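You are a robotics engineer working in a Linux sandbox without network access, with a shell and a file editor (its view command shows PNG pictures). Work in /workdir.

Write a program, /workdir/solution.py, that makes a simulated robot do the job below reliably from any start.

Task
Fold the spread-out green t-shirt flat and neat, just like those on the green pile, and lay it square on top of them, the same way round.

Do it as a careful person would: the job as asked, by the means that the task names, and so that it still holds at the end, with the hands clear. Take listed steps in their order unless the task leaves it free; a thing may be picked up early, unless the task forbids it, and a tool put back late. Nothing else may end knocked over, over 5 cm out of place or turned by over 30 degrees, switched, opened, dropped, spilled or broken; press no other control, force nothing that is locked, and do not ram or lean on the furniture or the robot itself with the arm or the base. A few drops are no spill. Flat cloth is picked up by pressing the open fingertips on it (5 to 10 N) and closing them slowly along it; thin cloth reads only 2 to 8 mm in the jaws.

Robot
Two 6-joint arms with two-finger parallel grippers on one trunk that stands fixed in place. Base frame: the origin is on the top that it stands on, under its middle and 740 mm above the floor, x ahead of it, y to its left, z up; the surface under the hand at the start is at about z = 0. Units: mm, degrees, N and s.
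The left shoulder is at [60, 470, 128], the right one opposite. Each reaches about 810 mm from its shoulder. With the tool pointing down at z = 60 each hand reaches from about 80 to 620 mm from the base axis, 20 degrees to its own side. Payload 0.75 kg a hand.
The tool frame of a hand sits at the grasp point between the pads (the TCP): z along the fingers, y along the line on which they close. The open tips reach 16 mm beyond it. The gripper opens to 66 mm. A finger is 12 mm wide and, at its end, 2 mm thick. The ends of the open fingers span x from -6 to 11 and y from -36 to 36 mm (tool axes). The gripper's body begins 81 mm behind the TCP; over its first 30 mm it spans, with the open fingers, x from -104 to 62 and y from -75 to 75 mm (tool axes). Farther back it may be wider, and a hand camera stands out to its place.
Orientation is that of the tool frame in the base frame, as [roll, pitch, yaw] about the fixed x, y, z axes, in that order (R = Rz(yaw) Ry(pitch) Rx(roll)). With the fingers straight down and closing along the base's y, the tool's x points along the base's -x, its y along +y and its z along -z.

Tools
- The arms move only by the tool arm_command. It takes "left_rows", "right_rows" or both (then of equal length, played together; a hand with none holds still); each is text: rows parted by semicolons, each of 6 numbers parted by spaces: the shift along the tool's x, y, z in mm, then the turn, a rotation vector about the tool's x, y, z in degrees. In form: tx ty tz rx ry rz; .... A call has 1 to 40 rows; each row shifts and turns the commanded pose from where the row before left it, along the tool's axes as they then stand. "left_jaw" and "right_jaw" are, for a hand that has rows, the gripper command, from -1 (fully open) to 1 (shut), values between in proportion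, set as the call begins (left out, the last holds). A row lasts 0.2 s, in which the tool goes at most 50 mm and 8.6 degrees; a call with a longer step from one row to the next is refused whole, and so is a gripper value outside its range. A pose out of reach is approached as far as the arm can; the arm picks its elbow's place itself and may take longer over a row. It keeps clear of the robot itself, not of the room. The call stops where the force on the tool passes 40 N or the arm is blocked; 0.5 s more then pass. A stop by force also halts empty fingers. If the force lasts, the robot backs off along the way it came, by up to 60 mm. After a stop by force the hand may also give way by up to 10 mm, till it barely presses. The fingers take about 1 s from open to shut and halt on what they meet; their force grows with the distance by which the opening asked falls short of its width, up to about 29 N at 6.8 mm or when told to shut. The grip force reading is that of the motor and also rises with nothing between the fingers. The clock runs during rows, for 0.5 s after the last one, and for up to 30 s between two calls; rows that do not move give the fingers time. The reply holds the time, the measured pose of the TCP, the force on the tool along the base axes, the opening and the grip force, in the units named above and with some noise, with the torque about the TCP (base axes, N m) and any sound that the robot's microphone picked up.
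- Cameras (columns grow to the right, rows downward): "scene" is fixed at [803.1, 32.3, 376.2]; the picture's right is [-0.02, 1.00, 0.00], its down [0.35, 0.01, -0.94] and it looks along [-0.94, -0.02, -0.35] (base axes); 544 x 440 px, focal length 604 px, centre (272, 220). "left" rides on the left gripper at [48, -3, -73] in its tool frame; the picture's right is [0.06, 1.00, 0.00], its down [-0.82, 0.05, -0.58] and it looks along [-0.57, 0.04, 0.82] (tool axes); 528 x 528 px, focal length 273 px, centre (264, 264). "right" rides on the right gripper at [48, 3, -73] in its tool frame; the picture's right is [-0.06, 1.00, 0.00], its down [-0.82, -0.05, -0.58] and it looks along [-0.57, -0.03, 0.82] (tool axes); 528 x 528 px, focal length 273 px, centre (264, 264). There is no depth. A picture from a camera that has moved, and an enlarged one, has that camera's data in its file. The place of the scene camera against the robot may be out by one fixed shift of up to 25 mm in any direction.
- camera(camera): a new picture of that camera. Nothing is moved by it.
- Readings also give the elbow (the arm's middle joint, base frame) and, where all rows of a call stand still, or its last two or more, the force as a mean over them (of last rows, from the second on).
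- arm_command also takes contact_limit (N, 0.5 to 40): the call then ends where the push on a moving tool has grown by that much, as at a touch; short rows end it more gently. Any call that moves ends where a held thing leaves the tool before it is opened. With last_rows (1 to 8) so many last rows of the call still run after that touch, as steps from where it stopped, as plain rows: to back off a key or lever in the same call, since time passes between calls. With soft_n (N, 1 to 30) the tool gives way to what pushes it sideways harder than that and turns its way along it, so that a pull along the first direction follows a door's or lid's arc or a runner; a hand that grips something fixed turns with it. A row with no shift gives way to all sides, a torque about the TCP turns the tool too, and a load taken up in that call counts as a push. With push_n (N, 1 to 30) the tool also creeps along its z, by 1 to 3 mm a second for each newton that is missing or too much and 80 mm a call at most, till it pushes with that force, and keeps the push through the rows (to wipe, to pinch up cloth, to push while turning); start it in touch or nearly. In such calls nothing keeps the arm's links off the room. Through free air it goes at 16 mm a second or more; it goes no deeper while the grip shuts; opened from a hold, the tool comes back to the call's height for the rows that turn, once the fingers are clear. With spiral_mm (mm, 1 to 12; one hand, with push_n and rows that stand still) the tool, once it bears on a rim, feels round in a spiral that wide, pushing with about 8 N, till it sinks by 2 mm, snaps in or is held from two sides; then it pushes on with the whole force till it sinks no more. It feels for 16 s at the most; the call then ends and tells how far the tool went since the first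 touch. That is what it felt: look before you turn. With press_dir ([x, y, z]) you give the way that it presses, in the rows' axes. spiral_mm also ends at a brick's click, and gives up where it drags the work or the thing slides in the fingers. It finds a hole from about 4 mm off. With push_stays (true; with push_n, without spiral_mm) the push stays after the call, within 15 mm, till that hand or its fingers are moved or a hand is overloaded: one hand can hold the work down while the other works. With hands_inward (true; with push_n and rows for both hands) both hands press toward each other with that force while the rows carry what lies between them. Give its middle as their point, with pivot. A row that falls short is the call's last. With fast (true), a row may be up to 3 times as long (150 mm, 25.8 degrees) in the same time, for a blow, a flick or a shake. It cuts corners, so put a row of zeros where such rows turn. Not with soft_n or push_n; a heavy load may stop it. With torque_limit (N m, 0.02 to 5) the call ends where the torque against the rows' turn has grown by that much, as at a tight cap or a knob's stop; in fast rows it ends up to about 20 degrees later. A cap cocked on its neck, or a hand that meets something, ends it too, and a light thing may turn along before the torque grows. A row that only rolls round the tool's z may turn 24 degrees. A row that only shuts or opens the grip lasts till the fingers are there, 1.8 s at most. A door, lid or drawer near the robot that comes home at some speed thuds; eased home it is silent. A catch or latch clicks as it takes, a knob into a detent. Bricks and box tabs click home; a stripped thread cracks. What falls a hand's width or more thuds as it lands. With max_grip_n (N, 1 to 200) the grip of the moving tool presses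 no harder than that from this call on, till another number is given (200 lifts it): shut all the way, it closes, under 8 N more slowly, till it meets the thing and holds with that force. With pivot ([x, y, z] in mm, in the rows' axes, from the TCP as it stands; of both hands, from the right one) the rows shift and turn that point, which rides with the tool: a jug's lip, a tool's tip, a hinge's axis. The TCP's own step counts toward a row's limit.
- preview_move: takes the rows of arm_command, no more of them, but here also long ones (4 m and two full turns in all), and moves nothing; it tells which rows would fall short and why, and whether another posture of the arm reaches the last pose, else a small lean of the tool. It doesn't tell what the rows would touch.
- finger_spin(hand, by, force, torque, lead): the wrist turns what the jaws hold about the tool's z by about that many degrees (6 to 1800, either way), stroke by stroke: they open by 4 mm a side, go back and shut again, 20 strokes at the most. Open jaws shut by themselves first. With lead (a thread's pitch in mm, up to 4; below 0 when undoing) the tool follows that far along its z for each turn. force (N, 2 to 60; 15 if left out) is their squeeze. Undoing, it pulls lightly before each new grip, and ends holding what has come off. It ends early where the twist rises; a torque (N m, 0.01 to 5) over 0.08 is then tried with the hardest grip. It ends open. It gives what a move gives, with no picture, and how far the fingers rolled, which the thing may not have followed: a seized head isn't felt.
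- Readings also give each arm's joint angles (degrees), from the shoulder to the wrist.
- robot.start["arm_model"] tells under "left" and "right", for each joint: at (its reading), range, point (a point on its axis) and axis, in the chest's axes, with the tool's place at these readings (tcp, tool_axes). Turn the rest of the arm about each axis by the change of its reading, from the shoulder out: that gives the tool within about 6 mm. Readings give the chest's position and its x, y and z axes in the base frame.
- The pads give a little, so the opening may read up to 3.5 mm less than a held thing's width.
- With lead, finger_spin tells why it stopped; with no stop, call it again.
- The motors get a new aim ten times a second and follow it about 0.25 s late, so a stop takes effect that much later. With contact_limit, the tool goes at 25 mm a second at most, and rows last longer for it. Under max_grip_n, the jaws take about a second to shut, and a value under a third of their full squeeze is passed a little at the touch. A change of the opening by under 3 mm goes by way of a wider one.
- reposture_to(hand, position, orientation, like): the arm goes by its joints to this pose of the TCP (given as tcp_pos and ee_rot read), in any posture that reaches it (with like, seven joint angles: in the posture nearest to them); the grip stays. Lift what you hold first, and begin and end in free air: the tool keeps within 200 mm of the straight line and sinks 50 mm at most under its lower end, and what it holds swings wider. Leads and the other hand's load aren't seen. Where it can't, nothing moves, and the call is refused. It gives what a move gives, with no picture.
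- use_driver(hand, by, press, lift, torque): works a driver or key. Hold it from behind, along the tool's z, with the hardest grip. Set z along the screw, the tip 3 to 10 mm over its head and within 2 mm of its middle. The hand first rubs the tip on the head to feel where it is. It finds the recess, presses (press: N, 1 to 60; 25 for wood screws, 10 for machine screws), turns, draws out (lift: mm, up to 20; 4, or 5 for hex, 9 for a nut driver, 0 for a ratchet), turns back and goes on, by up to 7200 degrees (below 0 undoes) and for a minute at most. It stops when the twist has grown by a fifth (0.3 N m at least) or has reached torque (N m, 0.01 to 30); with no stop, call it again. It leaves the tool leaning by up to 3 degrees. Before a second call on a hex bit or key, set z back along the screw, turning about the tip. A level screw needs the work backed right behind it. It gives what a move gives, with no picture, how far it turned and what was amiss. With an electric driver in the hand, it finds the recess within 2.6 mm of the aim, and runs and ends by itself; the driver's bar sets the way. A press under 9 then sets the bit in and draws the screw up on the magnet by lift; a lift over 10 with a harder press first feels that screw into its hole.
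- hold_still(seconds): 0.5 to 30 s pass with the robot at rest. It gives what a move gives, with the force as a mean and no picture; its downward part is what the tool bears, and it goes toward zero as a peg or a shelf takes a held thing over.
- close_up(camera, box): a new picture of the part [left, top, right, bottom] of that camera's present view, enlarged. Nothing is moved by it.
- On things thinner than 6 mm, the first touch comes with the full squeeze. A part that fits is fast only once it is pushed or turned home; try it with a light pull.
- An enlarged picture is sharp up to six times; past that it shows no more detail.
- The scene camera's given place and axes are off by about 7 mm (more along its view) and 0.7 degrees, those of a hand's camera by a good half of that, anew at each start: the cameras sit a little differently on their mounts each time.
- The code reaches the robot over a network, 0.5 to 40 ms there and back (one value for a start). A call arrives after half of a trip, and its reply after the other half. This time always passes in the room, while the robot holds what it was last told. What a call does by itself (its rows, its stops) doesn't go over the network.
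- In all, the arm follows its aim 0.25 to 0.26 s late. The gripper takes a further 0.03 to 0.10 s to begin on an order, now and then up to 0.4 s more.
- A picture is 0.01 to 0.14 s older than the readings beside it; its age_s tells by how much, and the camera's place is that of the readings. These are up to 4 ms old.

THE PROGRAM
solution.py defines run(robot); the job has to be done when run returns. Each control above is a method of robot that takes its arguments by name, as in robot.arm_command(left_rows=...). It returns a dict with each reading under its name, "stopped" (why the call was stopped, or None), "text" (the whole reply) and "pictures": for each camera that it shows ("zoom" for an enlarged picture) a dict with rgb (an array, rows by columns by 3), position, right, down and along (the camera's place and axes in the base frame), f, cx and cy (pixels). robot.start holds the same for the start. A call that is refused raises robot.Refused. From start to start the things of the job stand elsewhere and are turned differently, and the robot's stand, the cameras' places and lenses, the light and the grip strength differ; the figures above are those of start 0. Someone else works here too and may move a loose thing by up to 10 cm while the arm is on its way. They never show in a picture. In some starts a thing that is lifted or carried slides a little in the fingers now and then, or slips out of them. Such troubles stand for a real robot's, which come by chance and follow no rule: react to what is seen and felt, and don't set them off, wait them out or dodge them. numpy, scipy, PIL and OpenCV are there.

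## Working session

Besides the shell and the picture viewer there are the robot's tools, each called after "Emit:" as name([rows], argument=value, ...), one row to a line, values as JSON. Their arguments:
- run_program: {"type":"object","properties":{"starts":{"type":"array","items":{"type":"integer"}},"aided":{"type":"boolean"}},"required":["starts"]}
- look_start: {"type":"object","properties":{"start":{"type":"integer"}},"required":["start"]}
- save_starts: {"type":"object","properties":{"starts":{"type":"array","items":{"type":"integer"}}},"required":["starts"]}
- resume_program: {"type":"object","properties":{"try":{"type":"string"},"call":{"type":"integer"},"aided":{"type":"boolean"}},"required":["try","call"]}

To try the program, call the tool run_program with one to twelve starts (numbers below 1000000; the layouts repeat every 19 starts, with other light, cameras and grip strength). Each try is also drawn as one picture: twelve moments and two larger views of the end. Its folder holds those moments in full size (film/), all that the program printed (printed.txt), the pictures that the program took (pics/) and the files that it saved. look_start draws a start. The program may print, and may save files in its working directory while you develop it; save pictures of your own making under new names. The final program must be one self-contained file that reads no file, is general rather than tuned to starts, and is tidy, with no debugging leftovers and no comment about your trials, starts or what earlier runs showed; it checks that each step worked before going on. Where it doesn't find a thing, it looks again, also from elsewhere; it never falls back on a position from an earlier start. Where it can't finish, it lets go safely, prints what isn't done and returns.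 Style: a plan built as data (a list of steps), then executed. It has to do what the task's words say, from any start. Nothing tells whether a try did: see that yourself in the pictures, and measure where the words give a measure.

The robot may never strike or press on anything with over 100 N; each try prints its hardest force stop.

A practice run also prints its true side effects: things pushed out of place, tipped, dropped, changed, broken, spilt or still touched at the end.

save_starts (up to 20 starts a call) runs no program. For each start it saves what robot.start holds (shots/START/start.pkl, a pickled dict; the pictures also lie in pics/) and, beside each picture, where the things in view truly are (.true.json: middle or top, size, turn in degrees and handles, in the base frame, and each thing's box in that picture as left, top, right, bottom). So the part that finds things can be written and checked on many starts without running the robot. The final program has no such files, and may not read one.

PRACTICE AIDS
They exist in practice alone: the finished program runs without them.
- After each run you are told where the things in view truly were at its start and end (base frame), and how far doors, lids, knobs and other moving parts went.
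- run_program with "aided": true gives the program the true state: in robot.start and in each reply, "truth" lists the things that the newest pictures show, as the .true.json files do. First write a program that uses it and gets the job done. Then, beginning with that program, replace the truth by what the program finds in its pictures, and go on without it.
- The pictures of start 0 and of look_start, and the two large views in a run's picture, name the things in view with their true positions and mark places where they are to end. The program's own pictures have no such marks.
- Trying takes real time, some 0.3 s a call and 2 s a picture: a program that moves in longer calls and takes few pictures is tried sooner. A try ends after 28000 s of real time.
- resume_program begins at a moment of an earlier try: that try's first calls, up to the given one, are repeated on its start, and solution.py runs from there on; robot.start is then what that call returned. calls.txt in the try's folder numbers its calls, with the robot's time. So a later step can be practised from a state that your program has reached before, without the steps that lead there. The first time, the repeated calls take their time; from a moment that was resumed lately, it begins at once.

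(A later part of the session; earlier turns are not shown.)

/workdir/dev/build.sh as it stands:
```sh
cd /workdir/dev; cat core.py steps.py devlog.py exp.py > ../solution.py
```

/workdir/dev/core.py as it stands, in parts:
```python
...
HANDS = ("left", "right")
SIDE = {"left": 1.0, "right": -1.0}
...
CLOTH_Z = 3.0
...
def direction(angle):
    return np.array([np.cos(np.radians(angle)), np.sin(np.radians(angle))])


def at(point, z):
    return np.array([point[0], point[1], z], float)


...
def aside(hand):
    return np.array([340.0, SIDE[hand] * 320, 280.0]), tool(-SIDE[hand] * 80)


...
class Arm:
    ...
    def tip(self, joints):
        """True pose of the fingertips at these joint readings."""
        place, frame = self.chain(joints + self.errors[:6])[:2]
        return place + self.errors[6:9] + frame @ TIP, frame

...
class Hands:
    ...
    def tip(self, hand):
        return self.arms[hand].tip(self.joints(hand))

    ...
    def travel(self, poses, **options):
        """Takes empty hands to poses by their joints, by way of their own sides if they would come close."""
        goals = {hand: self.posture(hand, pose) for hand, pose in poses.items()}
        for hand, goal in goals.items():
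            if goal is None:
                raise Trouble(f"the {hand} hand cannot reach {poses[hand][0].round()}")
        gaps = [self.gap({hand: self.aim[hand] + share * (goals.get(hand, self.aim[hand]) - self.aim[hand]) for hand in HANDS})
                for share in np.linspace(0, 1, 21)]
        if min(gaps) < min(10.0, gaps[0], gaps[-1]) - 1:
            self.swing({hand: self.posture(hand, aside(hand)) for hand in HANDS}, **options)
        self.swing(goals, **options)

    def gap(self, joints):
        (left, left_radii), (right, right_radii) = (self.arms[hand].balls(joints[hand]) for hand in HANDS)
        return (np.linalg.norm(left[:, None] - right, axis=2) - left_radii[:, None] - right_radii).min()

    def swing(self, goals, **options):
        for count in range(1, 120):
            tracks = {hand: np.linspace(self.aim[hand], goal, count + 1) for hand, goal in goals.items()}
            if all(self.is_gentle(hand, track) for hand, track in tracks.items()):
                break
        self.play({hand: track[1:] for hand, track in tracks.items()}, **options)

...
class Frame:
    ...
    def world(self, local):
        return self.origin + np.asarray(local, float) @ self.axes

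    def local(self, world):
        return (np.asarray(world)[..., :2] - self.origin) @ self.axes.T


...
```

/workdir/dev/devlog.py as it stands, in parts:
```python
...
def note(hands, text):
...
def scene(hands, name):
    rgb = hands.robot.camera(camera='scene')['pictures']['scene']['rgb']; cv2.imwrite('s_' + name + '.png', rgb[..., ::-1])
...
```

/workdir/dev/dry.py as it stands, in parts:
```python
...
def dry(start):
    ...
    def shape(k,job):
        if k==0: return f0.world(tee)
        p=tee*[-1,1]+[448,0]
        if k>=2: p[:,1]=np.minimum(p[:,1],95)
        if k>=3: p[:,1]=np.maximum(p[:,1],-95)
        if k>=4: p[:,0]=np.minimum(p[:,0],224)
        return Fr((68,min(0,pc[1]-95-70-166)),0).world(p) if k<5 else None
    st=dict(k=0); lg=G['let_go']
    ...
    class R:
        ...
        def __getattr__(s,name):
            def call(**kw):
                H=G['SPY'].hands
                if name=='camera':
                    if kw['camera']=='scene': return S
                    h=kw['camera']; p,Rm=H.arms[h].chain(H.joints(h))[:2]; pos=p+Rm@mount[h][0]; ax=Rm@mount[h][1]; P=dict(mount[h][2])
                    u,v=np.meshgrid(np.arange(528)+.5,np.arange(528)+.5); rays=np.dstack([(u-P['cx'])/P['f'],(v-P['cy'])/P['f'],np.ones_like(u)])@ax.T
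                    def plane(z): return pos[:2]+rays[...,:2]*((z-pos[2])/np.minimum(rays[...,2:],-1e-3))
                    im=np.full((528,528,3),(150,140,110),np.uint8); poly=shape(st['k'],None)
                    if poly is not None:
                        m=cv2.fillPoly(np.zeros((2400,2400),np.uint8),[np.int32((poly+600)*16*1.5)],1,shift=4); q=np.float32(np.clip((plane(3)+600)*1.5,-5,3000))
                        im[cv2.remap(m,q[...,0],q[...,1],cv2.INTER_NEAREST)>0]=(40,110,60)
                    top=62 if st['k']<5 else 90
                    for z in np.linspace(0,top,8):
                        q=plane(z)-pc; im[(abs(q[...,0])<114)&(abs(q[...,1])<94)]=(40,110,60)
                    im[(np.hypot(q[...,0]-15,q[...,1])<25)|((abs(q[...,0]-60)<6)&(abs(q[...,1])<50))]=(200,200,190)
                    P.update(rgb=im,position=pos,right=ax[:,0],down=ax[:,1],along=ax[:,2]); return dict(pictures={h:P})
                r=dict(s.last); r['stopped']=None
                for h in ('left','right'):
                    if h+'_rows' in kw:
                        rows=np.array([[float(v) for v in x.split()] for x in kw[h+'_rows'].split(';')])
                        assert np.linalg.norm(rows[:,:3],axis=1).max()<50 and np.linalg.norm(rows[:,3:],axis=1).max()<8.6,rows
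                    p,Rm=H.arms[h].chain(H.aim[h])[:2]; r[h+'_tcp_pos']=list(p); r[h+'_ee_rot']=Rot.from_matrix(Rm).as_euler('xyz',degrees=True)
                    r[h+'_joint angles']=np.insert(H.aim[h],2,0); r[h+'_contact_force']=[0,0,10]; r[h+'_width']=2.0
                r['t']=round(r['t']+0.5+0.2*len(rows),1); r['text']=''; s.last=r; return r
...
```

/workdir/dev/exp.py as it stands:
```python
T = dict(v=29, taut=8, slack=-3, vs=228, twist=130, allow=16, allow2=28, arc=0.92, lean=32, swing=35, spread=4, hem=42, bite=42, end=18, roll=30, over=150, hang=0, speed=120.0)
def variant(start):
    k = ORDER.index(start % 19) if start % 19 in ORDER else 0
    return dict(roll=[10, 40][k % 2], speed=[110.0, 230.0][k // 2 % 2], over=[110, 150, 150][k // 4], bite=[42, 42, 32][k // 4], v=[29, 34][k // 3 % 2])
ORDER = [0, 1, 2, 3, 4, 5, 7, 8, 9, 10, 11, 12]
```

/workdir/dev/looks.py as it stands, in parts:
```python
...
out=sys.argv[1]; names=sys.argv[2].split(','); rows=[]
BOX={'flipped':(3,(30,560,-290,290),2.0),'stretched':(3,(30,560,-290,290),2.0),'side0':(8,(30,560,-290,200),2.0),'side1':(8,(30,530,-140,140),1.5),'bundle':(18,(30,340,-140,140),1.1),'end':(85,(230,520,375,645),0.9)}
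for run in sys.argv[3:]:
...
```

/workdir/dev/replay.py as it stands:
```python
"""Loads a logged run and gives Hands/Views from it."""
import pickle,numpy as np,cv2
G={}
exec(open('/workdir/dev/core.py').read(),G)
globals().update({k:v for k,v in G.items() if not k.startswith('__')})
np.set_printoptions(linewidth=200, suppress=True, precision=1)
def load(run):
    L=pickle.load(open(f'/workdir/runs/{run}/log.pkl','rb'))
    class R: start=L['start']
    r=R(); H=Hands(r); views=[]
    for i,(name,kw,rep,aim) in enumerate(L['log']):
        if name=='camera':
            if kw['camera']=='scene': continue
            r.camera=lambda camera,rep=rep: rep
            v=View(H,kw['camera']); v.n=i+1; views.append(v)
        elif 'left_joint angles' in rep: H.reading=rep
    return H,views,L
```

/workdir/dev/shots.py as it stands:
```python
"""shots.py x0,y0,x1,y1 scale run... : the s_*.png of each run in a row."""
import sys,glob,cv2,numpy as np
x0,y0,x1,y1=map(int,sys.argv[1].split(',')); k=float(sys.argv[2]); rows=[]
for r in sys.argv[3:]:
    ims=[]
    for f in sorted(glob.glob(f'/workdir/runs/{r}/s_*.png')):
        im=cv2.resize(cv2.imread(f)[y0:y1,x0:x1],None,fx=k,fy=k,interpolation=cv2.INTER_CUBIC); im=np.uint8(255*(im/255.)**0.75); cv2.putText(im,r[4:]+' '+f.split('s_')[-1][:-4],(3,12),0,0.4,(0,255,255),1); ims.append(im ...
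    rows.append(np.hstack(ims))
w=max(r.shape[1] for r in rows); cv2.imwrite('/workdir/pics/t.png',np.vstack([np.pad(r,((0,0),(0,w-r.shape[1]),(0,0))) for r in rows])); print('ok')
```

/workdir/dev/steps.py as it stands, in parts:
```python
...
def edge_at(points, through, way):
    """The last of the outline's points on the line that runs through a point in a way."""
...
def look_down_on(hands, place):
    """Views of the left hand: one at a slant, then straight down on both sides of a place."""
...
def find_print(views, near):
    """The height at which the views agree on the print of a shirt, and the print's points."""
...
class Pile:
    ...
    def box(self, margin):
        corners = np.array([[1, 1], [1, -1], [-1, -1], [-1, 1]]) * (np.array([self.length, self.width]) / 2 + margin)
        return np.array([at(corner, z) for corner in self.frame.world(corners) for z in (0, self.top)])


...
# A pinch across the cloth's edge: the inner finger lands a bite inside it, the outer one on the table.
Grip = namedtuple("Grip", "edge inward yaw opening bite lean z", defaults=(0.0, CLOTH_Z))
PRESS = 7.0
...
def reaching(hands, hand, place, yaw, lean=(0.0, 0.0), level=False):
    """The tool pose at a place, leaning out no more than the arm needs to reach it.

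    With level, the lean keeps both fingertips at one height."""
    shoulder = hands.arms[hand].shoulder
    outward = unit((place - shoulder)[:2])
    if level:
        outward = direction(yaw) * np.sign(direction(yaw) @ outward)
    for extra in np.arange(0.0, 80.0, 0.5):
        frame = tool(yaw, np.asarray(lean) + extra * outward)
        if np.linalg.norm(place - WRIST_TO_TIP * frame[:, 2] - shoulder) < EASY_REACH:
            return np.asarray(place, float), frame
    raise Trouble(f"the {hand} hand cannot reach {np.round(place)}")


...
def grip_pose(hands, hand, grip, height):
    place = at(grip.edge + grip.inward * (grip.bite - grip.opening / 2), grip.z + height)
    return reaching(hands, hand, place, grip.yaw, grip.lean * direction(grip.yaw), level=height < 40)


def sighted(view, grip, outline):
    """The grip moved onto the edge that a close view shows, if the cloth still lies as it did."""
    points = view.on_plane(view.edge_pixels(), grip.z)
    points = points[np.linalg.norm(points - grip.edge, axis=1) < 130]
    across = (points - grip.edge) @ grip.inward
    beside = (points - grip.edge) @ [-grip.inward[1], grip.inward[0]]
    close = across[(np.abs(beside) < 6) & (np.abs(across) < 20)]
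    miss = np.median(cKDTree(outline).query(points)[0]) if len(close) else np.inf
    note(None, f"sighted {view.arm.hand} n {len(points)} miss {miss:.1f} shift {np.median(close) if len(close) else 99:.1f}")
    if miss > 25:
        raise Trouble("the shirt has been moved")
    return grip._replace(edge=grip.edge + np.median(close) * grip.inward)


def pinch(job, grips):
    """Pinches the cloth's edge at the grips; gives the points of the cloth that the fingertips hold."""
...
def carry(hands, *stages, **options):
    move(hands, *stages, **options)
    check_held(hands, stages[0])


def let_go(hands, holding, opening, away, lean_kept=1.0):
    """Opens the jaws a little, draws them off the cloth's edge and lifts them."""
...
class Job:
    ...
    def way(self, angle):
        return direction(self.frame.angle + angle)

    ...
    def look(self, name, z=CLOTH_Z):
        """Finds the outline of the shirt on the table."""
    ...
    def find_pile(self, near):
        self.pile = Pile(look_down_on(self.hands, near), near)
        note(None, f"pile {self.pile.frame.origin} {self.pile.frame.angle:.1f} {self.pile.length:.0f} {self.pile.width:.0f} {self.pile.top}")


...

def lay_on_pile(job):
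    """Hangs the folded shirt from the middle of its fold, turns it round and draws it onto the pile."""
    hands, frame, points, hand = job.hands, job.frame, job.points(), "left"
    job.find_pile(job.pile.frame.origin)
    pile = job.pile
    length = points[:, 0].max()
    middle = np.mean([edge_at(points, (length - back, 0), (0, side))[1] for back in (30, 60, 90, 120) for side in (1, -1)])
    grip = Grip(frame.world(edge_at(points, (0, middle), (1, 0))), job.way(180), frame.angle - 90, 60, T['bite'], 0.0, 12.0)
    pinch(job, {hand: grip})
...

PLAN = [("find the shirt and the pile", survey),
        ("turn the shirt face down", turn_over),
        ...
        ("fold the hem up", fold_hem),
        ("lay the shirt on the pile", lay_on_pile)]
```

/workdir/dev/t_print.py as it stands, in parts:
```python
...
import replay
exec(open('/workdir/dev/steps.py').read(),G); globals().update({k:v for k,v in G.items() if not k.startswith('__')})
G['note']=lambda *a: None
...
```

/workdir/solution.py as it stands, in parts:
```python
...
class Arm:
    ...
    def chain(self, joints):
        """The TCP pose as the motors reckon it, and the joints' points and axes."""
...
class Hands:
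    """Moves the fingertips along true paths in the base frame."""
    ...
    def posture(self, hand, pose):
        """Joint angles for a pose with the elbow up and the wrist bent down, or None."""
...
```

```bash
cd /workdir && cp dev/steps.py dev/steps_v2.py && python3 - <<'EOF'
s=open('dev/steps.py').read()
a=s.index('def lay_on_pile(job):'); b=s.index('PLAN = [')
new='''def turn_bundle(job):
    """Turns the folded shirt over sideways, like a page, and lays it in line with the pile."""
    hands, frame, points, pile = job.hands, job.frame, job.points(), job.pile
    near, far = points[:, 0].min(), points[:, 0].max()
    width = np.mean([edge_at(points, (u, 0), (0, 1))[1] - edge_at(points, (u, 0), (0, -1))[1] for u in (80, 130, 180)])
    grips = {hand: Grip(frame.world(edge_at(points, (u, 0), (0, -1))), job.way(90), frame.angle + yaw, 56, T['bite1'], lean, 10.0)
             for hand, u, yaw, lean in (("left", far - T['far'], 180, 20.0), ("right", near + T['near'], 0, 0.0))}
    held = {hand: frame.local(point) for hand, point in pinch(job, grips).items()}
    starts = {hand: hands.tip(hand)[0][:2] for hand in HANDS}
    edge = min(130.0, pile.box(0)[:, 1].min() - 70)
    ends = {hand: np.array([pile.frame.origin[0] + frame.local(starts[hand])[0] - (near + far) / 2 + SIDE[hand] * T['taut2'], edge]) for hand in HANDS}
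    rise = width - 10

    def stage(share, across, z):
        return {hand: reaching(hands, hand, at(starts[hand] + share * (ends[hand] - [0, 2 * rise] - starts[hand]) + [0, across * rise], z),
                               grip.yaw, grip.lean * direction(grip.yaw)) for hand, grip in grips.items()}

    carry(hands, stage(0, 0.03, 45), stage(0.05, 0.25, 0.7 * rise), stage(0.2, 0.7, rise + 5), stage(0.5, 1.0, rise + 35), speed=130.0)
    scene(hands, '0')
    carry(hands, stage(1.0, 1.1, rise + 35), stage(1.0, 1.35, 0.95 * rise), stage(1.0, 1.75, 0.65 * rise), stage(1.0, 2.0, 55), stage(1.0, 2.03, 24), speed=130.0)
    note(hands, "down")
    scene(hands, '1')
    let_go(hands, HANDS, 44, (0, 14))
    job.look("turned", 14.0)


def lay_on_pile(job):
    """Tows the folded shirt by the middle of its side onto the pile."""
    hands, hand = job.hands, "left"
    job.find_pile(job.pile.frame.origin)
    pile = job.pile
    points = pile.frame.local(job.outline)
    middle = (points.min(0) + points.max(0)) / 2
    grip = Grip(pile.frame.world(edge_at(points, middle, (0, 1))), -pile.frame.axes[1], pile.frame.angle, 60, T['bite'], 0.0, 12.0)
    pinch(job, {hand: grip})
    start = pile.frame.local(hands.tip(hand)[0])

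    def stage(v, z, lean=0.0, u=0.0):
        return {hand: reaching(hands, hand, at(pile.frame.world([u, v]), z), grip.yaw, -lean * pile.frame.axes[1])}

    side, end = -pile.width / 2, pile.width / 2 - T['end']
    carry(hands, stage(start[1] + 15, 25, 10, start[0]), stage(max(side - 70, start[1] + 20), 30, T['roll']), stage(side - 15, pile.top + T['rise'], T['roll']), speed=100.0)
    scene(hands, '2')
    carry(hands, stage(side + 30, pile.top + T['rise'], T['roll']), stage(0, pile.top + 38, T['roll']), stage(end - 15, pile.top + 30, T['roll']), speed=100.0)
    short = np.array([0, end]) - pile.frame.local(hands.tip(hand)[0]) - [0, 15]
    carry(hands, stage(end + short[1], pile.top + 24, 30, short[0]), speed=60.0)
    note(hands, "laid")
    let_go(hands, [hand], 44, 22 * pile.frame.axes[1], 0.4)
    views = look_down_on(hands, pile.frame.origin)
    note(hands, "LOOK end")
    height, points = find_print(views, pile.frame.origin)
    note(None, f"END height {height - pile.top} print shift {pile.frame.local(points).mean(0) - pile.frame.local(pile.print).mean(0)}")


'''
s=s[:a]+new+s[b:]
s=s.replace('''        ("lay the shirt on the pile"''','''        ("turn the folded shirt face up", turn_bundle),
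        ("lay the shirt on the pile"''')
open('dev/steps.py','w').write(s)
open('dev/exp.py','w').write('''T = dict(v=29, taut=8, slack=-3, vs=228, twist=130, allow=16, allow2=28, arc=0.92, lean=32, swing=35, spread=4, hem=42, bite=42, end=18, roll=30,
         bite1=36, far=28, near=48, taut2=3, rise=55)
RESUME = ('018', 5)
def variant(start):
    return {}
''')
s=open('dev/dry.py').read()
s=s.replace("        return Fr((68,min(0,pc[1]-95-70-166)),0).world(p) if k<5 else None","        if k==5: return Fr((pc[0]-112,min(130,pc[1]-165)-95),0).world(p)\n        return Fr((68,min(0,pc[1]-95-70-166)),0).world(p) if k<5 else None").replace("st['k']<5 else 90","st['k']<6 else 90")
open('dev/dry.py','w').write(s)
s=open('dev/looks.py').read()
s=s.replace("'end':(85","'turned':(22,(190,520,-110,180),1.1),'end':(85")
open('dev/looks.py','w').write(s)
EOF
sh dev/build.sh; time python3 dev/dry.py 0 3 9
```

```text
0 /tmp/tmp6benpyas_start0 [156] END height 28.0 print shift [-0.2 -0.1]
3 /tmp/tmp7j0k2mr3_start3 [156] END height 27.0 print shift [0.7 0.1]
9 /tmp/tmp93reu5uz_start9 [156] END height 28.0 print shift [0.2 -0.1]
real	0m29.960s
user	0m29.028s
sys	0m1.331s
```

```bash
cd /workdir && for d in /tmp/tmp6benpyas_start0 /tmp/tmp7j0k2mr3_start3 /tmp/tmp93reu5uz_start9; do python3 dev/clear.py $d; grep STEP $d/notes.txt | tr '\n' ' '; done
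```

```text
48: pole 90 arms 40; 57: pole 53 arms 99; 58: pole 47 arms 89; 59: pole 70 arms 161; 60: pole 68 arms 161; 69: pole 90 arms 42; 78: pole 52 arms 99; 79: pole 47 arms 90; 80: pole 69 arms 162; 81: pole 68 arms 161; 90: pole 362 arms 10; 93: pole 371 arms 11; 94: pole 372 arms 15; 95: pole 372 arms 18; 96: pole 372 arms 18; 97: pole 372 arms 18; 98: pole 372 arms 18; 99: pole 322 arms 14; 100: pole 89 arms 6; 101: pole 89 arms 7; 102: pole 81 arms 7; 103: pole 120 arms 13; 111: pole 64 arms -1; 114: pole 64 arms -18; 115: pole 64 arms -18; 116: pole 64 arms -17; 117: pole 64 arms -17; 118: pole 64 arms -17; 119: pole 64 arms -17; 120: pole 62 arms -6; 122: pole 169 arms -20; 124: pole 196 arms -6; 125: pole 192 arms -4; 126: pole 214 arms -12
[0] STEP 0  [24] STEP 1  [46] STEP 2  [67] STEP 3  [88] STEP 4  [109] STEP 5  [132] STEP 6  48: pole 90 arms 40; 57: pole 52 arms 99; 58: pole 47 arms 88; 60: pole 69 arms 158; 69: pole 90 arms 41; 78: pole 52 arms 99; 79: pole 47 arms 90; 80: pole 70 arms 159; 81: pole 68 arms 159; 90: pole 362 arms 11; 93: pole 371 arms 11; 94: pole 371 arms 16; 95: pole 372 arms 19; 96: pole 372 arms 19; 97: pole 372 arms 19; 98: pole 372 arms 19; 99: pole 324 arms 15; 100: pole 91 arms 7; 101: pole 91 arms 8; 102: pole 83 arms 8; 103: pole 123 arms 14; 111: pole 67 arms -0; 114: pole 66 arms -19; 115: pole 66 arms -19; 116: pole 66 arms -19; 117: pole 66 arms -19; 118: pole 66 arms -19; 119: pole 66 arms -19; 120: pole 64 arms -7; 122: pole 147 arms -7; 124: pole 167 arms -3; 125: pole 164 arms -8; 126: pole 188 arms -15
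[0] STEP 0  [24] STEP 1  [46] STEP 2  [67] STEP 3  [88] STEP 4  [109] STEP 5  [132] STEP 6  37: pole 68 arms 156; 38: pole 68 arms 156; 39: pole 64 arms 156; 48: pole 93 arms 36; 57: pole 53 arms 96; 58: pole 50 arms 86; 60: pole 68 arms 159; 69: pole 87 arms 44; 72: pole 66 arms 117; 73: pole 65 arms 136; 74: pole 65 arms 140; 75: pole 65 arms 140; 76: pole 65 arms 140; 77: pole 65 arms 140; 78: pole 51 arms 107; 79: pole 43 arms 96; 80: pole 62 arms 172; 81: pole 60 arms 164; 90: pole 362 arms 11; 93: pole 364 arms 11; 94: pole 365 arms 16; 95: pole 365 arms 19; 96: pole 365 arms 19; 97: pole 365 arms 19; 98: pole 365 arms 19; 99: pole 316 arms 15; 100: pole 85 arms 7; 101: pole 85 arms 8; 102: pole 79 arms 8; 103: pole 112 arms 13; 111: pole 78 arms -7; 114: pole 54 arms -57; 115: pole 55 arms -48; 116: pole 55 arms -46; 117: pole 55 arms -46; 118: pole 55 arms -46; 119: pole 55 arms -46; 120: pole 72 arms -65; 122: pole 174 arms -20; 124: pole 197 arms -8; 125: pole 194 arms -6; 126: pole 215 arms -12
[0] STEP 0  [24] STEP 1  [46] STEP 2  [67] STEP 3  [88] STEP 4  [109] STEP 5  [132] STEP 6  
```

Emit:
resume_program(try="018_start0", call=109, aided=true)

```text
start 0: the program ran to its end; ended at 163 s after 5 calls; force stops 0; side effects: none; picture: runs/019_start0/film.png
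truly, at the start (base frame, mm): green t-shirt middle [319.0, 12.0, 2.0], its own corners (two of the hem, then the upper outer ends) [[81.0, 170.0, 2.0], [94.0, -163.0, 2.0], [443.0, -235.0, 3.0], [424.0, 269.0, 3.0]], the middle of its top edge [522.0, 20.0, 2.0], 100% lying open; folded green t-shirt middle [374.0, 409.0, 52.0], turned 90.0 degrees; folded green t-shirt middle [368.0, 415.0, 31.0], turned 91.0 degrees; folded green t-shirt middle [365.0, 411.0, 10.0], turned 89.0 degrees
truly, at the end (base frame, mm): green t-shirt middle [189.0, 7.0, 13.0], its own corners (two of the hem, then the upper outer ends) [[82.0, 57.0, 9.0], [96.0, -45.0, 29.0], [178.0, 53.0, 21.0], [189.0, -18.0, 15.0]], the middle of its top edge [76.0, 5.0, 2.0], 28% lying open
TROUBLE turn the folded shirt face up a move was cut short (out of reach)
```

```bash
cd /workdir && cat > dev/search1.py <<'EOF'
import sys; sys.path.insert(0,'/workdir/dev')
import pickle, itertools
G={}; exec(open('/workdir/solution.py').read(),G); globals().update(G)
class R: start=pickle.load(open('/workdir/shots/0/start.pkl','rb'))
H=Hands(R())
def body(h,pose):
    q=H.posture(h,pose)
    if q is None: return None
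    p,R_,P,_=H.arms[h].chain(q)
    pts=[(x,40) for x in np.linspace(P[2],P[4],8)]+[(p+R_@[0,0,-160],40)]+[(p+R_@[x,y,-95],15) for x in (-90,0,48) for y in (-60,0,60)]+[(p+R_@[0,y,0],8) for y in (-25,25)]
    return np.array([np.r_[a,b] for a,b in pts]),q
def gap(a,b): return (np.linalg.norm(a[:,None,:3]-b[None,:,:3],axis=-1)-a[:,None,3]-b[None,:,3]).min()
def pole(a): return (np.hypot(a[:,0],a[:,1])-a[:,3]).min()
if __name__=='__main__' or True:
  for far in HANDS:
    near=HANDS[far=='left']; edge=130 if far=='left' else 60
    places=[(122,-110,10),(122,-80,70),(200,-20,210),(310,edge,20)]
    B={}
    for h,dx,leans in ((far,152,(0,-12,-24,-32)),(near,0,(0,8,16))):
        for yaw in (0,25,-25,180,155,-155):
            for lean in leans:
                out=[]
                for p in places:
                    p=np.array(p)+[dx,0,0]; d=direction(yaw)*np.sign(direction(yaw)[0])
                    try: out.append(body(h,reaching(H,h,p,yaw,lean*d)))
                    except Trouble: out.append(None)
                if all(o is not None for o in out): B[h,yaw,lean]=out
    res=[]
    for a in B:
        for b in B:
            if a[0]==far and b[0]==near:
                g=[gap(x[0],y[0]) for x,y in zip(B[a],B[b])]; pl=min(pole(x[0]) for x in B[a]+B[b])
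                res.append((min(min(g),pl-40),a,b,np.round(g),round(pl),[int(x[1][5]) for x in B[a][::3]+B[b][::3]]))
    res.sort(key=lambda r:-r[0])
    for r in res[:8]: print(r[1:])
    print('..')
    for r in [r for r in res if r[1][1]%180==0 and r[2][1]%180==0][:5]: print(r[1:])
    print()
EOF
python3 dev/search1.py
```

```text
(('left', 25, -32), ('right', -25, 8), array([38., 40., 29., 68.]), 71, [73, 53, 114, 98])
(('left', 0, -32), ('right', -25, 8), array([35., 34., 18., 50.]), 71, [50, 32, 114, 98])
(('left', 25, -32), ('right', -25, 0), array([25., 26., 18., 53.]), 86, [73, 53, 104, 92])
(('left', 25, -32), ('right', 0, 0), array([18., 18., 16., 55.]), 64, [73, 53, 79, 67])
(('left', 25, -24), ('right', 25, 0), array([22., 19., 20., 54.]), 56, [78, 56, 54, 42])
(('left', 25, -32), ('right', 25, 0), array([37., 35., 33., 69.]), 56, [73, 53, 54, 42])
(('left', 0, -12), ('right', -155, 8), array([40., 40., 30., 61.]), 56, [62, 36, -114, -133])
(('left', 0, -24), ('right', -155, 8), array([65., 65., 53., 77.]), 56, [55, 34, -114, -133])
..
(('left', 0, -32), ('right', 0, 0), array([31., 36., 12., 47.]), 64, [50, 32, 79, 67])
(('left', 0, -24), ('right', 0, 8), array([37., 41., 19., 56.]), 50, [55, 34, 90, 72])
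(('left', 0, -32), ('right', 0, 8), array([48., 52., 31., 62.]), 50, [50, 32, 90, 72])
(('left', 0, -12), ('right', 0, 8), array([21., 22.,  3., 44.]), 50, [62, 36, 90, 72])
(('left', 0, -24), ('right', 0, 0), array([20., 26.,  2., 40.]), 64, [55, 34, 79, 67])

(('right', -25, -32), ('left', -25, 0), array([39., 36., 39., 18.]), 73, [54, 51, 58, 33])
(('right', -25, -32), ('left', 25, 0), array([32., 30., 23., 19.]), 56, [54, 51, 108, 83])
(('right', 0, -32), ('left', -25, 8), array([51., 51., 22., 17.]), 53, [40, 31, 62, 38])
(('right', -25, -24), ('left', -25, 8), array([35., 35., 35., 23.]), 53, [60, 57, 62, 38])
(('right', -25, -32), ('left', -25, 8), array([52., 52., 50., 37.]), 53, [54, 51, 62, 38])
(('right', 0, -24), ('left', -155, 0), array([64., 63., 35., 18.]), 51, [43, 36, -70, -96])
(('right', 0, -32), ('left', -155, 0), array([80., 79., 48., 22.]), 51, [40, 31, -70, -96])
(('right', -25, -24), ('left', -155, 0), array([40., 37., 38., 21.]), 51, [60, 57, -70, -96])
..
(('right', 0, -32), ('left', 0, 8), array([67., 66., 38., 14.]), 49, [40, 31, 87, 65])
(('right', 0, -24), ('left', 0, 8), array([50., 49., 29.,  0.]), 49, [43, 36, 87, 65])
(('right', 0, -32), ('left', 0, 0), array([51., 50., 21.,  0.]), 64, [40, 31, 83, 58])
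(('right', 0, 0), ('left', 0, 8), array([ 3.,  3., -1., -6.]), 49, [58, 52, 87, 65])
(('right', 180, 0), ('left', 0, 0), array([ 3.,  3., 17., -6.]), 64, [-120, -126, 83, 58])
```

```bash
cd /workdir && python3 - <<'EOF'
s=open('dev/steps.py').read()
s=s.replace('''job.way(90), frame.angle + yaw, 56, T['bite1'], lean, 10.0)
             for hand, u, yaw, lean in (("left", far - T['far'], 180, 20.0), ("right", near + T['near'], 0, 0.0))}''','''job.way(90 + yaw), frame.angle + yaw, 56, T['bite1'], lean, 10.0)
             for hand, u, yaw, lean in (("left", far - T['far'], 25, -32.0), ("right", near + T['near'], -25, 8.0))}''')
open('dev/steps.py','w').write(s)
EOF
sed -i 's/far=28, near=48/far=22, near=42/' dev/exp.py; sh dev/build.sh; python3 dev/dry.py 0 3 9 | tee /tmp/o; for d in $(cut -d' ' -f2 /tmp/o); do python3 dev/clear.py $d | sed 's/.*103: //'; done
```

```text
TROUBLE turn the folded shirt face up the left hand cannot reach [266. -87.  36.]
0 /tmp/tmpiyqz3iz3_start0 [113] TROUBLE the left hand cannot reach [266. -87. 36.] t=145.8 | l [266.1 -87.7 80. ] aim [266.1 -87.7 80. ]
TROUBLE turn the folded shirt face up the left hand cannot reach [269. -87.  36.]
3 /tmp/tmpvi13byar_start3 [113] TROUBLE the left hand cannot reach [269. -87. 36.] t=146.4 | l [270.6 -89.2 80. ] aim [270.6 -89.2 80. ]
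TROUBLE turn the folded shirt face up the left hand cannot reach [ 270. -108.   36.]
9 /tmp/tmp3ycljp0u_start9 [113] TROUBLE the left hand cannot reach [270. -108. 36.] t=146.0 | l [270.6 -110.2 80. ] aim [270.6 -110.2 80
pole 120 arms 13; 111: pole 74 arms 21
pole 123 arms 14; 111: pole 75 arms 22
pole 112 arms 13; 111: pole 81 arms 26Traceback (most recent call last):
  File "/workdir/dev/clear.py", line 4, in <module>
    L=pickle.load(open(sys.argv[1]+'/log.pkl','rb'))
                  ~~~~^^^^^^^^^^^^^^^^^^^^^^^^^^^^^
FileNotFoundError: [Errno 2] No such file or directory: 'turn/log.pkl'
Traceback (most recent call last):
  File "/workdir/dev/clear.py", line 4, in <module>
    L=pickle.load(open(sys.argv[1]+'/log.pkl','rb'))
                  ~~~~^^^^^^^^^^^^^^^^^^^^^^^^^^^^^
FileNotFoundError: [Errno 2] No such file or directory: 'turn/log.pkl'
Traceback (most recent call last):
  File "/workdir/dev/clear.py", line 4, in <module>
    L=pickle.load(open(sys.argv[1]+'/log.pkl','rb'))
                  ~~~~^^^^^^^^^^^^^^^^^^^^^^^^^^^^^
FileNotFoundError: [Errno 2] No such file or directory: 'turn/log.pkl'
```

Emit:
resume_program(try="018_start0", call=109, aided=true)

```text
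start 0: the program ran to its end; ended at 162 s after 4 calls; force stops 0; side effects: none; picture: runs/020_start0/film.png
truly, at the start (base frame, mm): green t-shirt middle [319.0, 12.0, 2.0], its own corners (two of the hem, then the upper outer ends) [[81.0, 170.0, 2.0], [94.0, -163.0, 2.0], [443.0, -235.0, 3.0], [424.0, 269.0, 3.0]], the middle of its top edge [522.0, 20.0, 2.0], 100% lying open; folded green t-shirt middle [374.0, 409.0, 52.0], turned 90.0 degrees; folded green t-shirt middle [368.0, 415.0, 31.0], turned 91.0 degrees; folded green t-shirt middle [365.0, 411.0, 10.0], turned 89.0 degrees
truly, at the end (base frame, mm): green t-shirt middle [189.0, 7.0, 13.0], its own corners (two of the hem, then the upper outer ends) [[82.0, 57.0, 9.0], [96.0, -45.0, 29.0], [178.0, 53.0, 21.0], [189.0, -18.0, 15.0]], the middle of its top edge [76.0, 5.0, 2.0], 28% lying open
TROUBLE turn the folded shirt face up the left hand cannot reach [270. -89.  36.]
```

```bash
cd /workdir && python3 - <<'EOF'
s=open('dev/search1.py').read()
s=s.replace("edge=130 if far=='left' else 60","edge=-10 if far=='left' else -30").replace("[(122,-110,10),(122,-80,70),(200,-20,210),(310,edge,20)]","[(122,95,10),(122,70,70),(200,100,210),(310,edge,20)]").replace("reaching(H,h,p,yaw,lean*d)","reaching(H,h,p,yaw,lean*d,level=p[2]<15)").replace("(0,25,-25,180,155,-155)","(0,15,-15,25,-25,180,155,-155)").replace("res[:8]","res[:14]")
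open('dev/search2.py','w').write(s)
EOF
python3 dev/search2.py
```

```text
(('left', 25, -32), ('right', 25, 0), array([36., 36., 67., 23.]), 74, [56, 54, 58, 36])
(('left', 15, -32), ('right', 15, 0), array([48., 48., 63., 19.]), 74, [50, 45, 68, 46])
(('left', 15, -32), ('right', 25, 0), array([36., 36., 56., 18.]), 74, [50, 45, 58, 36])
(('left', 0, -32), ('right', 15, 0), array([43., 43., 47., 15.]), 74, [42, 33, 68, 46])
(('left', 25, -32), ('right', 0, 0), array([23., 23., 52., 15.]), 62, [56, 54, 83, 61])
(('left', 25, -32), ('right', 15, 0), array([38., 38., 60., 14.]), 74, [56, 54, 68, 46])
(('left', 25, -24), ('right', 25, 0), array([20., 20., 52., 12.]), 74, [61, 59, 58, 36])
(('left', 15, -24), ('right', 25, 8), array([35., 35., 53., 15.]), 51, [55, 50, 62, 40])
(('left', 15, -32), ('right', 25, 8), array([52., 52., 67., 30.]), 51, [50, 45, 62, 40])
(('left', 25, -24), ('right', 25, 8), array([35., 35., 60., 27.]), 51, [61, 59, 62, 40])
(('left', 25, -32), ('right', 25, 8), array([52., 52., 76., 40.]), 51, [56, 54, 62, 40])
(('left', 25, -12), ('right', 25, 8), array([11., 11., 36., 11.]), 51, [72, 66, 62, 40])
(('left', 15, -32), ('right', -25, 0), array([34., 34., 49., 11.]), 50, [50, 45, 108, 86])
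(('left', 25, -32), ('right', -25, 0), array([30., 30., 51., 11.]), 50, [56, 54, 108, 86])
..
(('left', 0, -24), ('right', 0, 8), array([49., 49., 52., 10.]), 47, [44, 37, 87, 66])
(('left', 0, -32), ('right', 0, 8), array([66., 66., 63., 19.]), 47, [42, 33, 87, 66])
(('left', 0, -12), ('right', 0, 8), array([25., 25., 37.,  4.]), 47, [50, 43, 87, 66])
(('left', 0, -32), ('right', 0, 0), array([50., 50., 48.,  1.]), 62, [42, 33, 83, 61])
(('left', 180, 0), ('right', 0, 0), array([ 3.,  3., -1., 15.]), 62, [-119, -129, 83, 61])

(('right', 0, 0), ('left', 155, 16), array([13., 35., 33., 31.]), 52, [84, 47, -101, -131])
(('right', 0, -12), ('left', 155, 16), array([13., 56., 52., 43.]), 52, [84, 42, -101, -131])
(('right', 0, -24), ('left', 155, 16), array([13., 81., 74., 60.]), 52, [84, 37, -101, -131])
(('right', 0, -32), ('left', 155, 16), array([13., 97., 89., 72.]), 52, [84, 34, -101, -131])
(('right', 25, -24), ('left', 155, 16), array([12., 55., 47., 34.]), 52, [49, 17, -101, -131])
(('right', 25, -32), ('left', 155, 16), array([12., 68., 57., 40.]), 52, [49, 15, -101, -131])
(('right', 25, 0), ('left', 155, 16), array([12., 21., 25., 17.]), 52, [49, 22, -101, -131])
(('right', 25, -12), ('left', 155, 16), array([12., 37., 34., 25.]), 52, [49, 19, -101, -131])
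(('right', 15, 0), ('left', 155, 16), array([ 9., 23., 25., 19.]), 52, [61, 32, -101, -131])
(('right', 15, -12), ('left', 155, 16), array([ 9., 42., 38., 29.]), 52, [61, 28, -101, -131])
(('right', 15, -24), ('left', 155, 16), array([ 9., 64., 56., 42.]), 52, [61, 25, -101, -131])
(('right', 15, -32), ('left', 155, 16), array([ 9., 79., 68., 51.]), 52, [61, 23, -101, -131])
(('right', 180, -24), ('left', 155, 16), array([ 8., 42., 30., 20.]), 52, [-94, -142, -101, -131])
(('right', 180, -32), ('left', 155, 16), array([ 8., 62., 48., 36.]), 52, [-94, -145, -101, -131])
..
(('right', 0, 0), ('left', 0, 8), array([-22.,  -1., -17.,  -4.]), 47, [84, 47, 90, 67])
(('right', 0, -12), ('left', 0, 8), array([-22.,  21.,  -7.,  11.]), 47, [84, 42, 90, 67])
(('right', 0, -24), ('left', 0, 8), array([-22.,  43.,  16.,  22.]), 47, [84, 37, 90, 67])
(('right', 0, -32), ('left', 0, 8), array([-22.,  55.,  25.,  27.]), 47, [84, 34, 90, 67])
(('right', 180, 0), ('left', 0, 8), array([-23.,  -4., -10.,   1.]), 47, [-94, -132, 90, 67])
```

```bash
cd /workdir && python3 - <<'EOF'
s=open('dev/steps.py').read()
a=s.index('def turn_bundle(job):'); b=s.index('def lay_on_pile(job):')
new='''def turn_bundle(job):
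    """Turns the folded shirt over sideways, like a page, and lays it in line with the pile."""
    hands, frame, points, pile = job.hands, job.frame, job.points(), job.pile
    near, far = points[:, 0].min(), points[:, 0].max()
    width = np.mean([edge_at(points, (u, 0), (0, 1))[1] - edge_at(points, (u, 0), (0, -1))[1] for u in (80, 130, 180)])
    grips = {hand: Grip(frame.world(edge_at(points, (u, 0), (0, 1))), job.way(yaw - 90), frame.angle + yaw, 56, T['bite1'], lean, 10.0)
             for hand, u, yaw, lean in (("left", far - T['far'], 10, -30.0), ("right", near + T['near'], 12, 2.0))}
    pinch(job, grips)
    starts = {hand: hands.tip(hand)[0][:2] for hand in HANDS}
    edge = min(0.0, pile.box(0)[:, 1].min() - 60 - width)
    ends = {hand: np.array([pile.frame.origin[0] + frame.local(starts[hand])[0] - (near + far) / 2 + SIDE[hand] * T['taut2'], edge]) for hand in HANDS}
    rise = width - 10

    def stage(share, across, z):
        return {hand: reaching(hands, hand, at(starts[hand] + share * (ends[hand] + [0, 2 * rise] - starts[hand]) - [0, across * rise], z),
                               grip.yaw + 10 * share, (grip.lean + 6 * share * (hand == "right")) * direction(grip.yaw + 10 * share)) for hand, grip in grips.items()}

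    carry(hands, stage(0, 0.03, 45), stage(0.05, 0.25, 0.7 * rise), stage(0.2, 0.7, rise + 5), stage(0.5, 1.0, rise + 35), speed=130.0)
    scene(hands, '0')
    carry(hands, stage(1.0, 1.1, rise + 35), stage(1.0, 1.35, 0.95 * rise), stage(1.0, 1.75, 0.65 * rise), stage(1.0, 2.0, 55), stage(1.0, 2.03, 24), speed=130.0)
    note(hands, "down")
    scene(hands, '1')
    let_go(hands, HANDS, 44, (0, -14))
    job.look("turned", 14.0)


'''
s=s[:a]+new+s[b:]
s=s.replace("    if level:\n","    if level and abs(direction(yaw) @ outward) > 0.5:\n")
open('dev/steps.py','w').write(s)
s=open('dev/dry.py').read()
s=s.replace("min(130,pc[1]-165)-95","min(0,pc[1]-345)+95")
open('dev/dry.py','w').write(s)
s=open('dev/looks.py').read()
s=s.replace("(190,520,-110,180)","(190,520,-70,230)")
open('dev/looks.py','w').write(s)
EOF
cat > dev/check.sh <<'EOF'
sh /workdir/dev/build.sh; cd /workdir; python3 dev/dry.py "$@" | tee /tmp/o; for d in $(grep -o '/tmp/tmp[^ ]*' /tmp/o); do python3 dev/clear.py $d | sed 's/.*103: //'; done
EOF
sh dev/check.sh 0 3 9
```

```text
0 /tmp/tmpmea9y68s_start0 [156] END height 28.0 print shift [-0.2 -0.1]
3 /tmp/tmp47db2pd__start3 [156] END height 27.0 print shift [0.7 0.1]
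9 /tmp/tmpsn19p3y8_start9 [156] END height 28.0 print shift [0.2 -0.1]
pole 120 arms 13; 111: pole 65 arms -13; 114: pole 65 arms 54; 115: pole 65 arms 56; 116: pole 65 arms 58; 117: pole 65 arms 58; 118: pole 65 arms 58; 119: pole 65 arms 58; 120: pole 65 arms 51; 122: pole 145 arms 45; 124: pole 214 arms 45; 125: pole 213 arms 42; 126: pole 223 arms 30
pole 123 arms 14; 111: pole 65 arms -14; 114: pole 65 arms 53; 115: pole 65 arms 55; 116: pole 65 arms 57; 117: pole 65 arms 57; 118: pole 65 arms 57; 119: pole 65 arms 57; 120: pole 65 arms 52; 125: pole 163 arms 50; 126: pole 179 arms 33
pole 112 arms 13; 111: pole 65 arms -3; 114: pole 65 arms 53; 115: pole 65 arms 55; 116: pole 65 arms 57; 117: pole 65 arms 57; 118: pole 65 arms 57; 119: pole 65 arms 57; 120: pole 65 arms 43; 122: pole 147 arms 41; 124: pole 211 arms 43; 125: pole 212 arms 42; 126: pole 224 arms 31
```

```bash
cd /workdir && python3 - <<'EOF'
s=open('dev/core.py').read()
a=s.index('        gaps = [self.gap({hand: self.aim'); b=s.index('    def gap(self, joints):')
new='''        sides = {hand: self.posture(hand, aside(hand)) for hand in HANDS}
        singly = [{hand: goal} for hand, goal in goals.items()]
        routes = [first + then for first in ([], [sides]) for then in ([goals], singly, singly[::-1])]
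        wanted = min(10.0, self.gap(self.aim), self.gap({**self.aim, **goals})) - 1
        for leg in max(routes, key=lambda route: min(wanted, self.least_gap(route))):
            self.swing(leg, **options)

    def least_gap(self, route):
        joints, gaps = dict(self.aim), []
        for leg in route:
            goals = {**joints, **leg}
            gaps += [self.gap({hand: joints[hand] + share * (goals[hand] - joints[hand]) for hand in HANDS})
                     for share in np.linspace(0, 1, 21)]
            joints = goals
        return min(gaps)

'''
s=s[:a]+new+s[b:]
s=s.replace('''by their joints, by way of their own sides if they would come close."""''','''by their joints, on the simplest route that keeps them apart."""''')
s=s.replace('''    def swing(self, goals, **options):
''','''    def swing(self, goals, **options):
        options = {key: value for key, value in options.items() if key.split("_")[0] in goals}
''')
open('dev/core.py','w').write(s)
EOF
sh dev/check.sh 0
```

```text
0 /tmp/tmp9imey18o_start0 [156] END height 28.0 print shift [-0.2 -0.1]
pole 120 arms 13; 111: pole 52 arms 44; 114: pole 65 arms 54; 115: pole 65 arms 56; 116: pole 65 arms 58; 117: pole 65 arms 58; 118: pole 65 arms 58; 119: pole 65 arms 58; 120: pole 65 arms 51; 122: pole 145 arms 45; 124: pole 214 arms 45; 125: pole 213 arms 42; 126: pole 213 arms 28
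```

Emit:
resume_program(try="018_start0", call=109, aided=true)

```text
start 0: the program ran to its end; ended at 221 s after 31 calls; force stops 0; side effects: none; picture: runs/021_start0/film.png
truly, at the start (base frame, mm): green t-shirt middle [319.0, 12.0, 2.0], its own corners (two of the hem, then the upper outer ends) [[81.0, 170.0, 2.0], [94.0, -163.0, 2.0], [443.0, -235.0, 3.0], [424.0, 269.0, 3.0]], the middle of its top edge [522.0, 20.0, 2.0], 100% lying open; folded green t-shirt middle [374.0, 409.0, 52.0], turned 90.0 degrees; folded green t-shirt middle [368.0, 415.0, 31.0], turned 91.0 degrees; folded green t-shirt middle [365.0, 411.0, 10.0], turned 89.0 degrees
truly, at the end (base frame, mm): green t-shirt middle [383.0, 45.0, 15.0], its own corners (two of the hem, then the upper outer ends) [[283.0, -29.0, 15.0], [271.0, 75.0, 4.0], [400.0, 81.0, 14.0], [368.0, 83.0, 25.0]], the middle of its top edge [277.0, 51.0, 15.0], 29% lying open; folded green t-shirt middle [374.0, 409.0, 52.0], turned 90.0 degrees; folded green t-shirt middle [365.0, 411.0, 10.0], turned 89.0 degrees; folded green t-shirt middle [368.0, 415.0, 31.0], turned 91.0 degrees
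TROUBLE lay the shirt on the pile the shirt has been moved
```

```bash
cd /workdir && cut -c1-300 runs/021_start0/notes.txt; python3 dev/looks.py b bundle,turned 021_start0; python3 dev/shots.py 0,0,544,440 1 021_start0
```

```text
[109] T {} 
[109] STEP 5 
[112] sighted left n 316 miss 3.9 shift -4.7 
[113] sighted right n 478 miss 4.1 shift -2.8 
[115] hover t=167.5 | l [277.3 99. 18. ] aim [277.2 97.1 23. ] Fz 3.5 w 55.7 | r [109.5 90.4 10.8] aim [117.4 96.5 23. ] Fz 1.0 w 55.9 
[116] pressed t=169.2 | l [279.3 98.1 7.4] aim [277.2 97.1 23. ] Fz 10.2 w 55.4 | r [109.6 90.8 10.9] aim [117.4 96.5 23. ] Fz 2.0 w 55.9 
[117] shut t=170.9 | l [278.7 95.8 7.1] aim [277.2 97.1 23. ] Fz 10.3 w 3.8 | r [109.7 91. 10.8] aim [117.4 96.5 23. ] Fz 1.6 w 55.9 
[118] pressed t=172.7 | l [278.7 95.8 7. ] aim [277.2 97.1 7.1] Fz 10.4 w 3.8 | r [110.3 93.9 5.1] aim [117.4 96.5 23. ] Fz 11.3 w 56.4 
[119] shut t=174.6 | l [278.6 95.9 7.1] aim [277.2 97.1 7.1] Fz 10.3 w 3.8 | r [114.7 94.6 5.4] aim [117.4 96.5 23. ] Fz 8.9 w 6.5 
[122] down t=182.2 | l [481.5 -3.6 15.4] aim [483.7 -5.4 24. ] Fz 4.2 w 3.6 | r [308.5 -6.1 17.7] aim [313.8 -5.4 24. ] Fz 2.8 w 5.5 
[132] LOOK turned t=201.9 TRUE top 47 mid [383, 45, 15] neck [277, 51, 15] own [[283, -29, 15], [271, 75, 4], [400, 81, 14], [368, 83, 25]] corners [[473, -33, 30], [472, 121, 15], [295, 156, 8], [295, -79, 4]] 
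[132] STEP 6 
[138] pile [382.5 408.2] 0.9 222 183 56.0 
[140] sighted left n 768 miss 78.0 shift -2.0 
[140] TROUBLE the shirt has been moved t=220.6 | l [380.7 137.2 76.1] aim [379.2 136. 82. ] Fz 2.8 w 65.5 
ok
ok
```

View /workdir/pics/b.png

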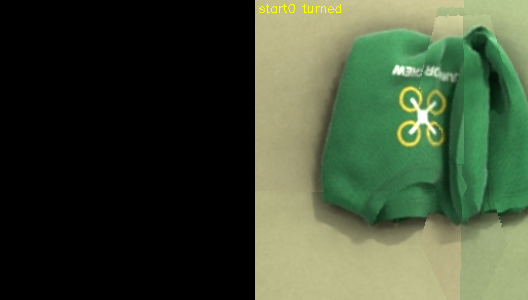

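View /workdir/pics/t.png

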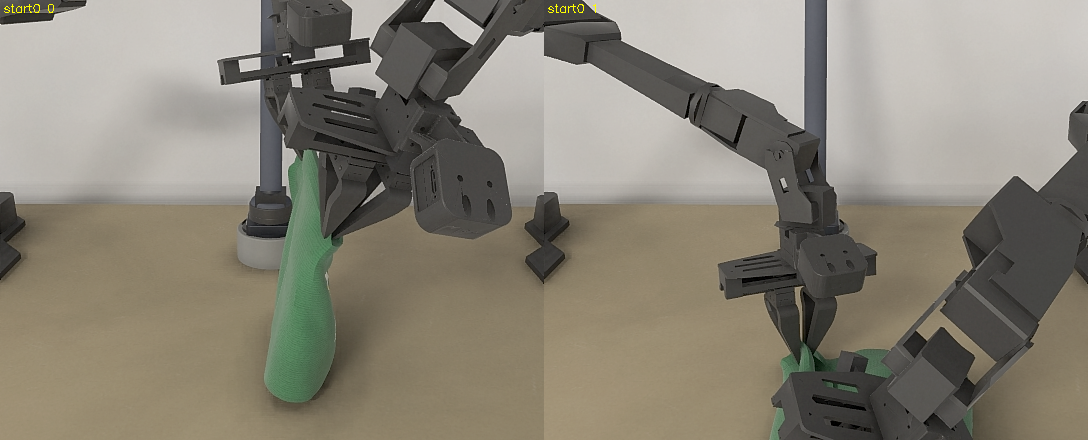

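```bash
cd /workdir && python3 - <<'EOF'
s=open('dev/steps.py').read()
s=s.replace('''"edge inward yaw opening bite lean z", defaults=(0.0, CLOTH_Z))''','''"edge inward yaw opening bite lean z tilt", defaults=(0.0, CLOTH_Z, 0.0))''')
s=s.replace("grip.lean * direction(grip.yaw), level=height < 40)","grip.lean * direction(grip.yaw) + grip.tilt * grip.inward, level=height < 40)")
s=s.replace("56, T['bite1'], lean, 10.0)","64, T['bite1'], lean, 10.0, T['tilt1'])")
s=s.replace("pile.frame.angle, 60, T['bite'], 0.0, 12.0)","pile.frame.angle, 64, T['bite'], 0.0, 12.0, T['tilt'])")
s=s.replace('''    miss = np.median(cKDTree(outline).query(points)[0]) if len(close) else np.inf''','''    miss = np.median(cKDTree(outline).query(points[across > -30])[0]) if len(close) else np.inf''')
open('dev/steps.py','w').write(s)
EOF
sed -i 's/bite=42/bite=54, tilt=10/; s/bite1=36/bite1=54, tilt1=8/' dev/exp.py; sh dev/check.sh 0
```

```text
0 /tmp/tmp_gys6q7c_start0 [156] END height 28.0 print shift [-0.2 -0.1]
pole 120 arms 13; 111: pole 50 arms 49; 114: pole 61 arms 55; 115: pole 62 arms 58; 116: pole 62 arms 60; 117: pole 62 arms 60; 118: pole 62 arms 60; 119: pole 62 arms 60; 120: pole 65 arms 49; 122: pole 148 arms 44; 124: pole 217 arms 44; 125: pole 216 arms 41; 126: pole 215 arms 28
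```

Emit:
resume_program(try="018_start0", call=109, aided=true)

```text
start 0: the program ran to its end; ended at 221 s after 31 calls; force stops 0; side effects: none; picture: runs/022_start0/film.png
truly, at the start (base frame, mm): green t-shirt middle [319.0, 12.0, 2.0], its own corners (two of the hem, then the upper outer ends) [[81.0, 170.0, 2.0], [94.0, -163.0, 2.0], [443.0, -235.0, 3.0], [424.0, 269.0, 3.0]], the middle of its top edge [522.0, 20.0, 2.0], 100% lying open; folded green t-shirt middle [374.0, 409.0, 52.0], turned 90.0 degrees; folded green t-shirt middle [368.0, 415.0, 31.0], turned 91.0 degrees; folded green t-shirt middle [365.0, 411.0, 10.0], turned 89.0 degrees
truly, at the end (base frame, mm): green t-shirt middle [376.0, 32.0, 13.0], its own corners (two of the hem, then the upper outer ends) [[278.0, -53.0, 6.0], [275.0, 109.0, 3.0], [384.0, 105.0, 30.0], [361.0, 62.0, 8.0]], the middle of its top edge [270.0, 26.0, 2.0], 32% lying open; folded green t-shirt middle [374.0, 409.0, 52.0], turned 90.0 degrees; folded green t-shirt middle [365.0, 411.0, 10.0], turned 89.0 degrees; folded green t-shirt middle [368.0, 415.0, 31.0], turned 91.0 degrees
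TROUBLE lay the shirt on the pile the shirt has been moved
```

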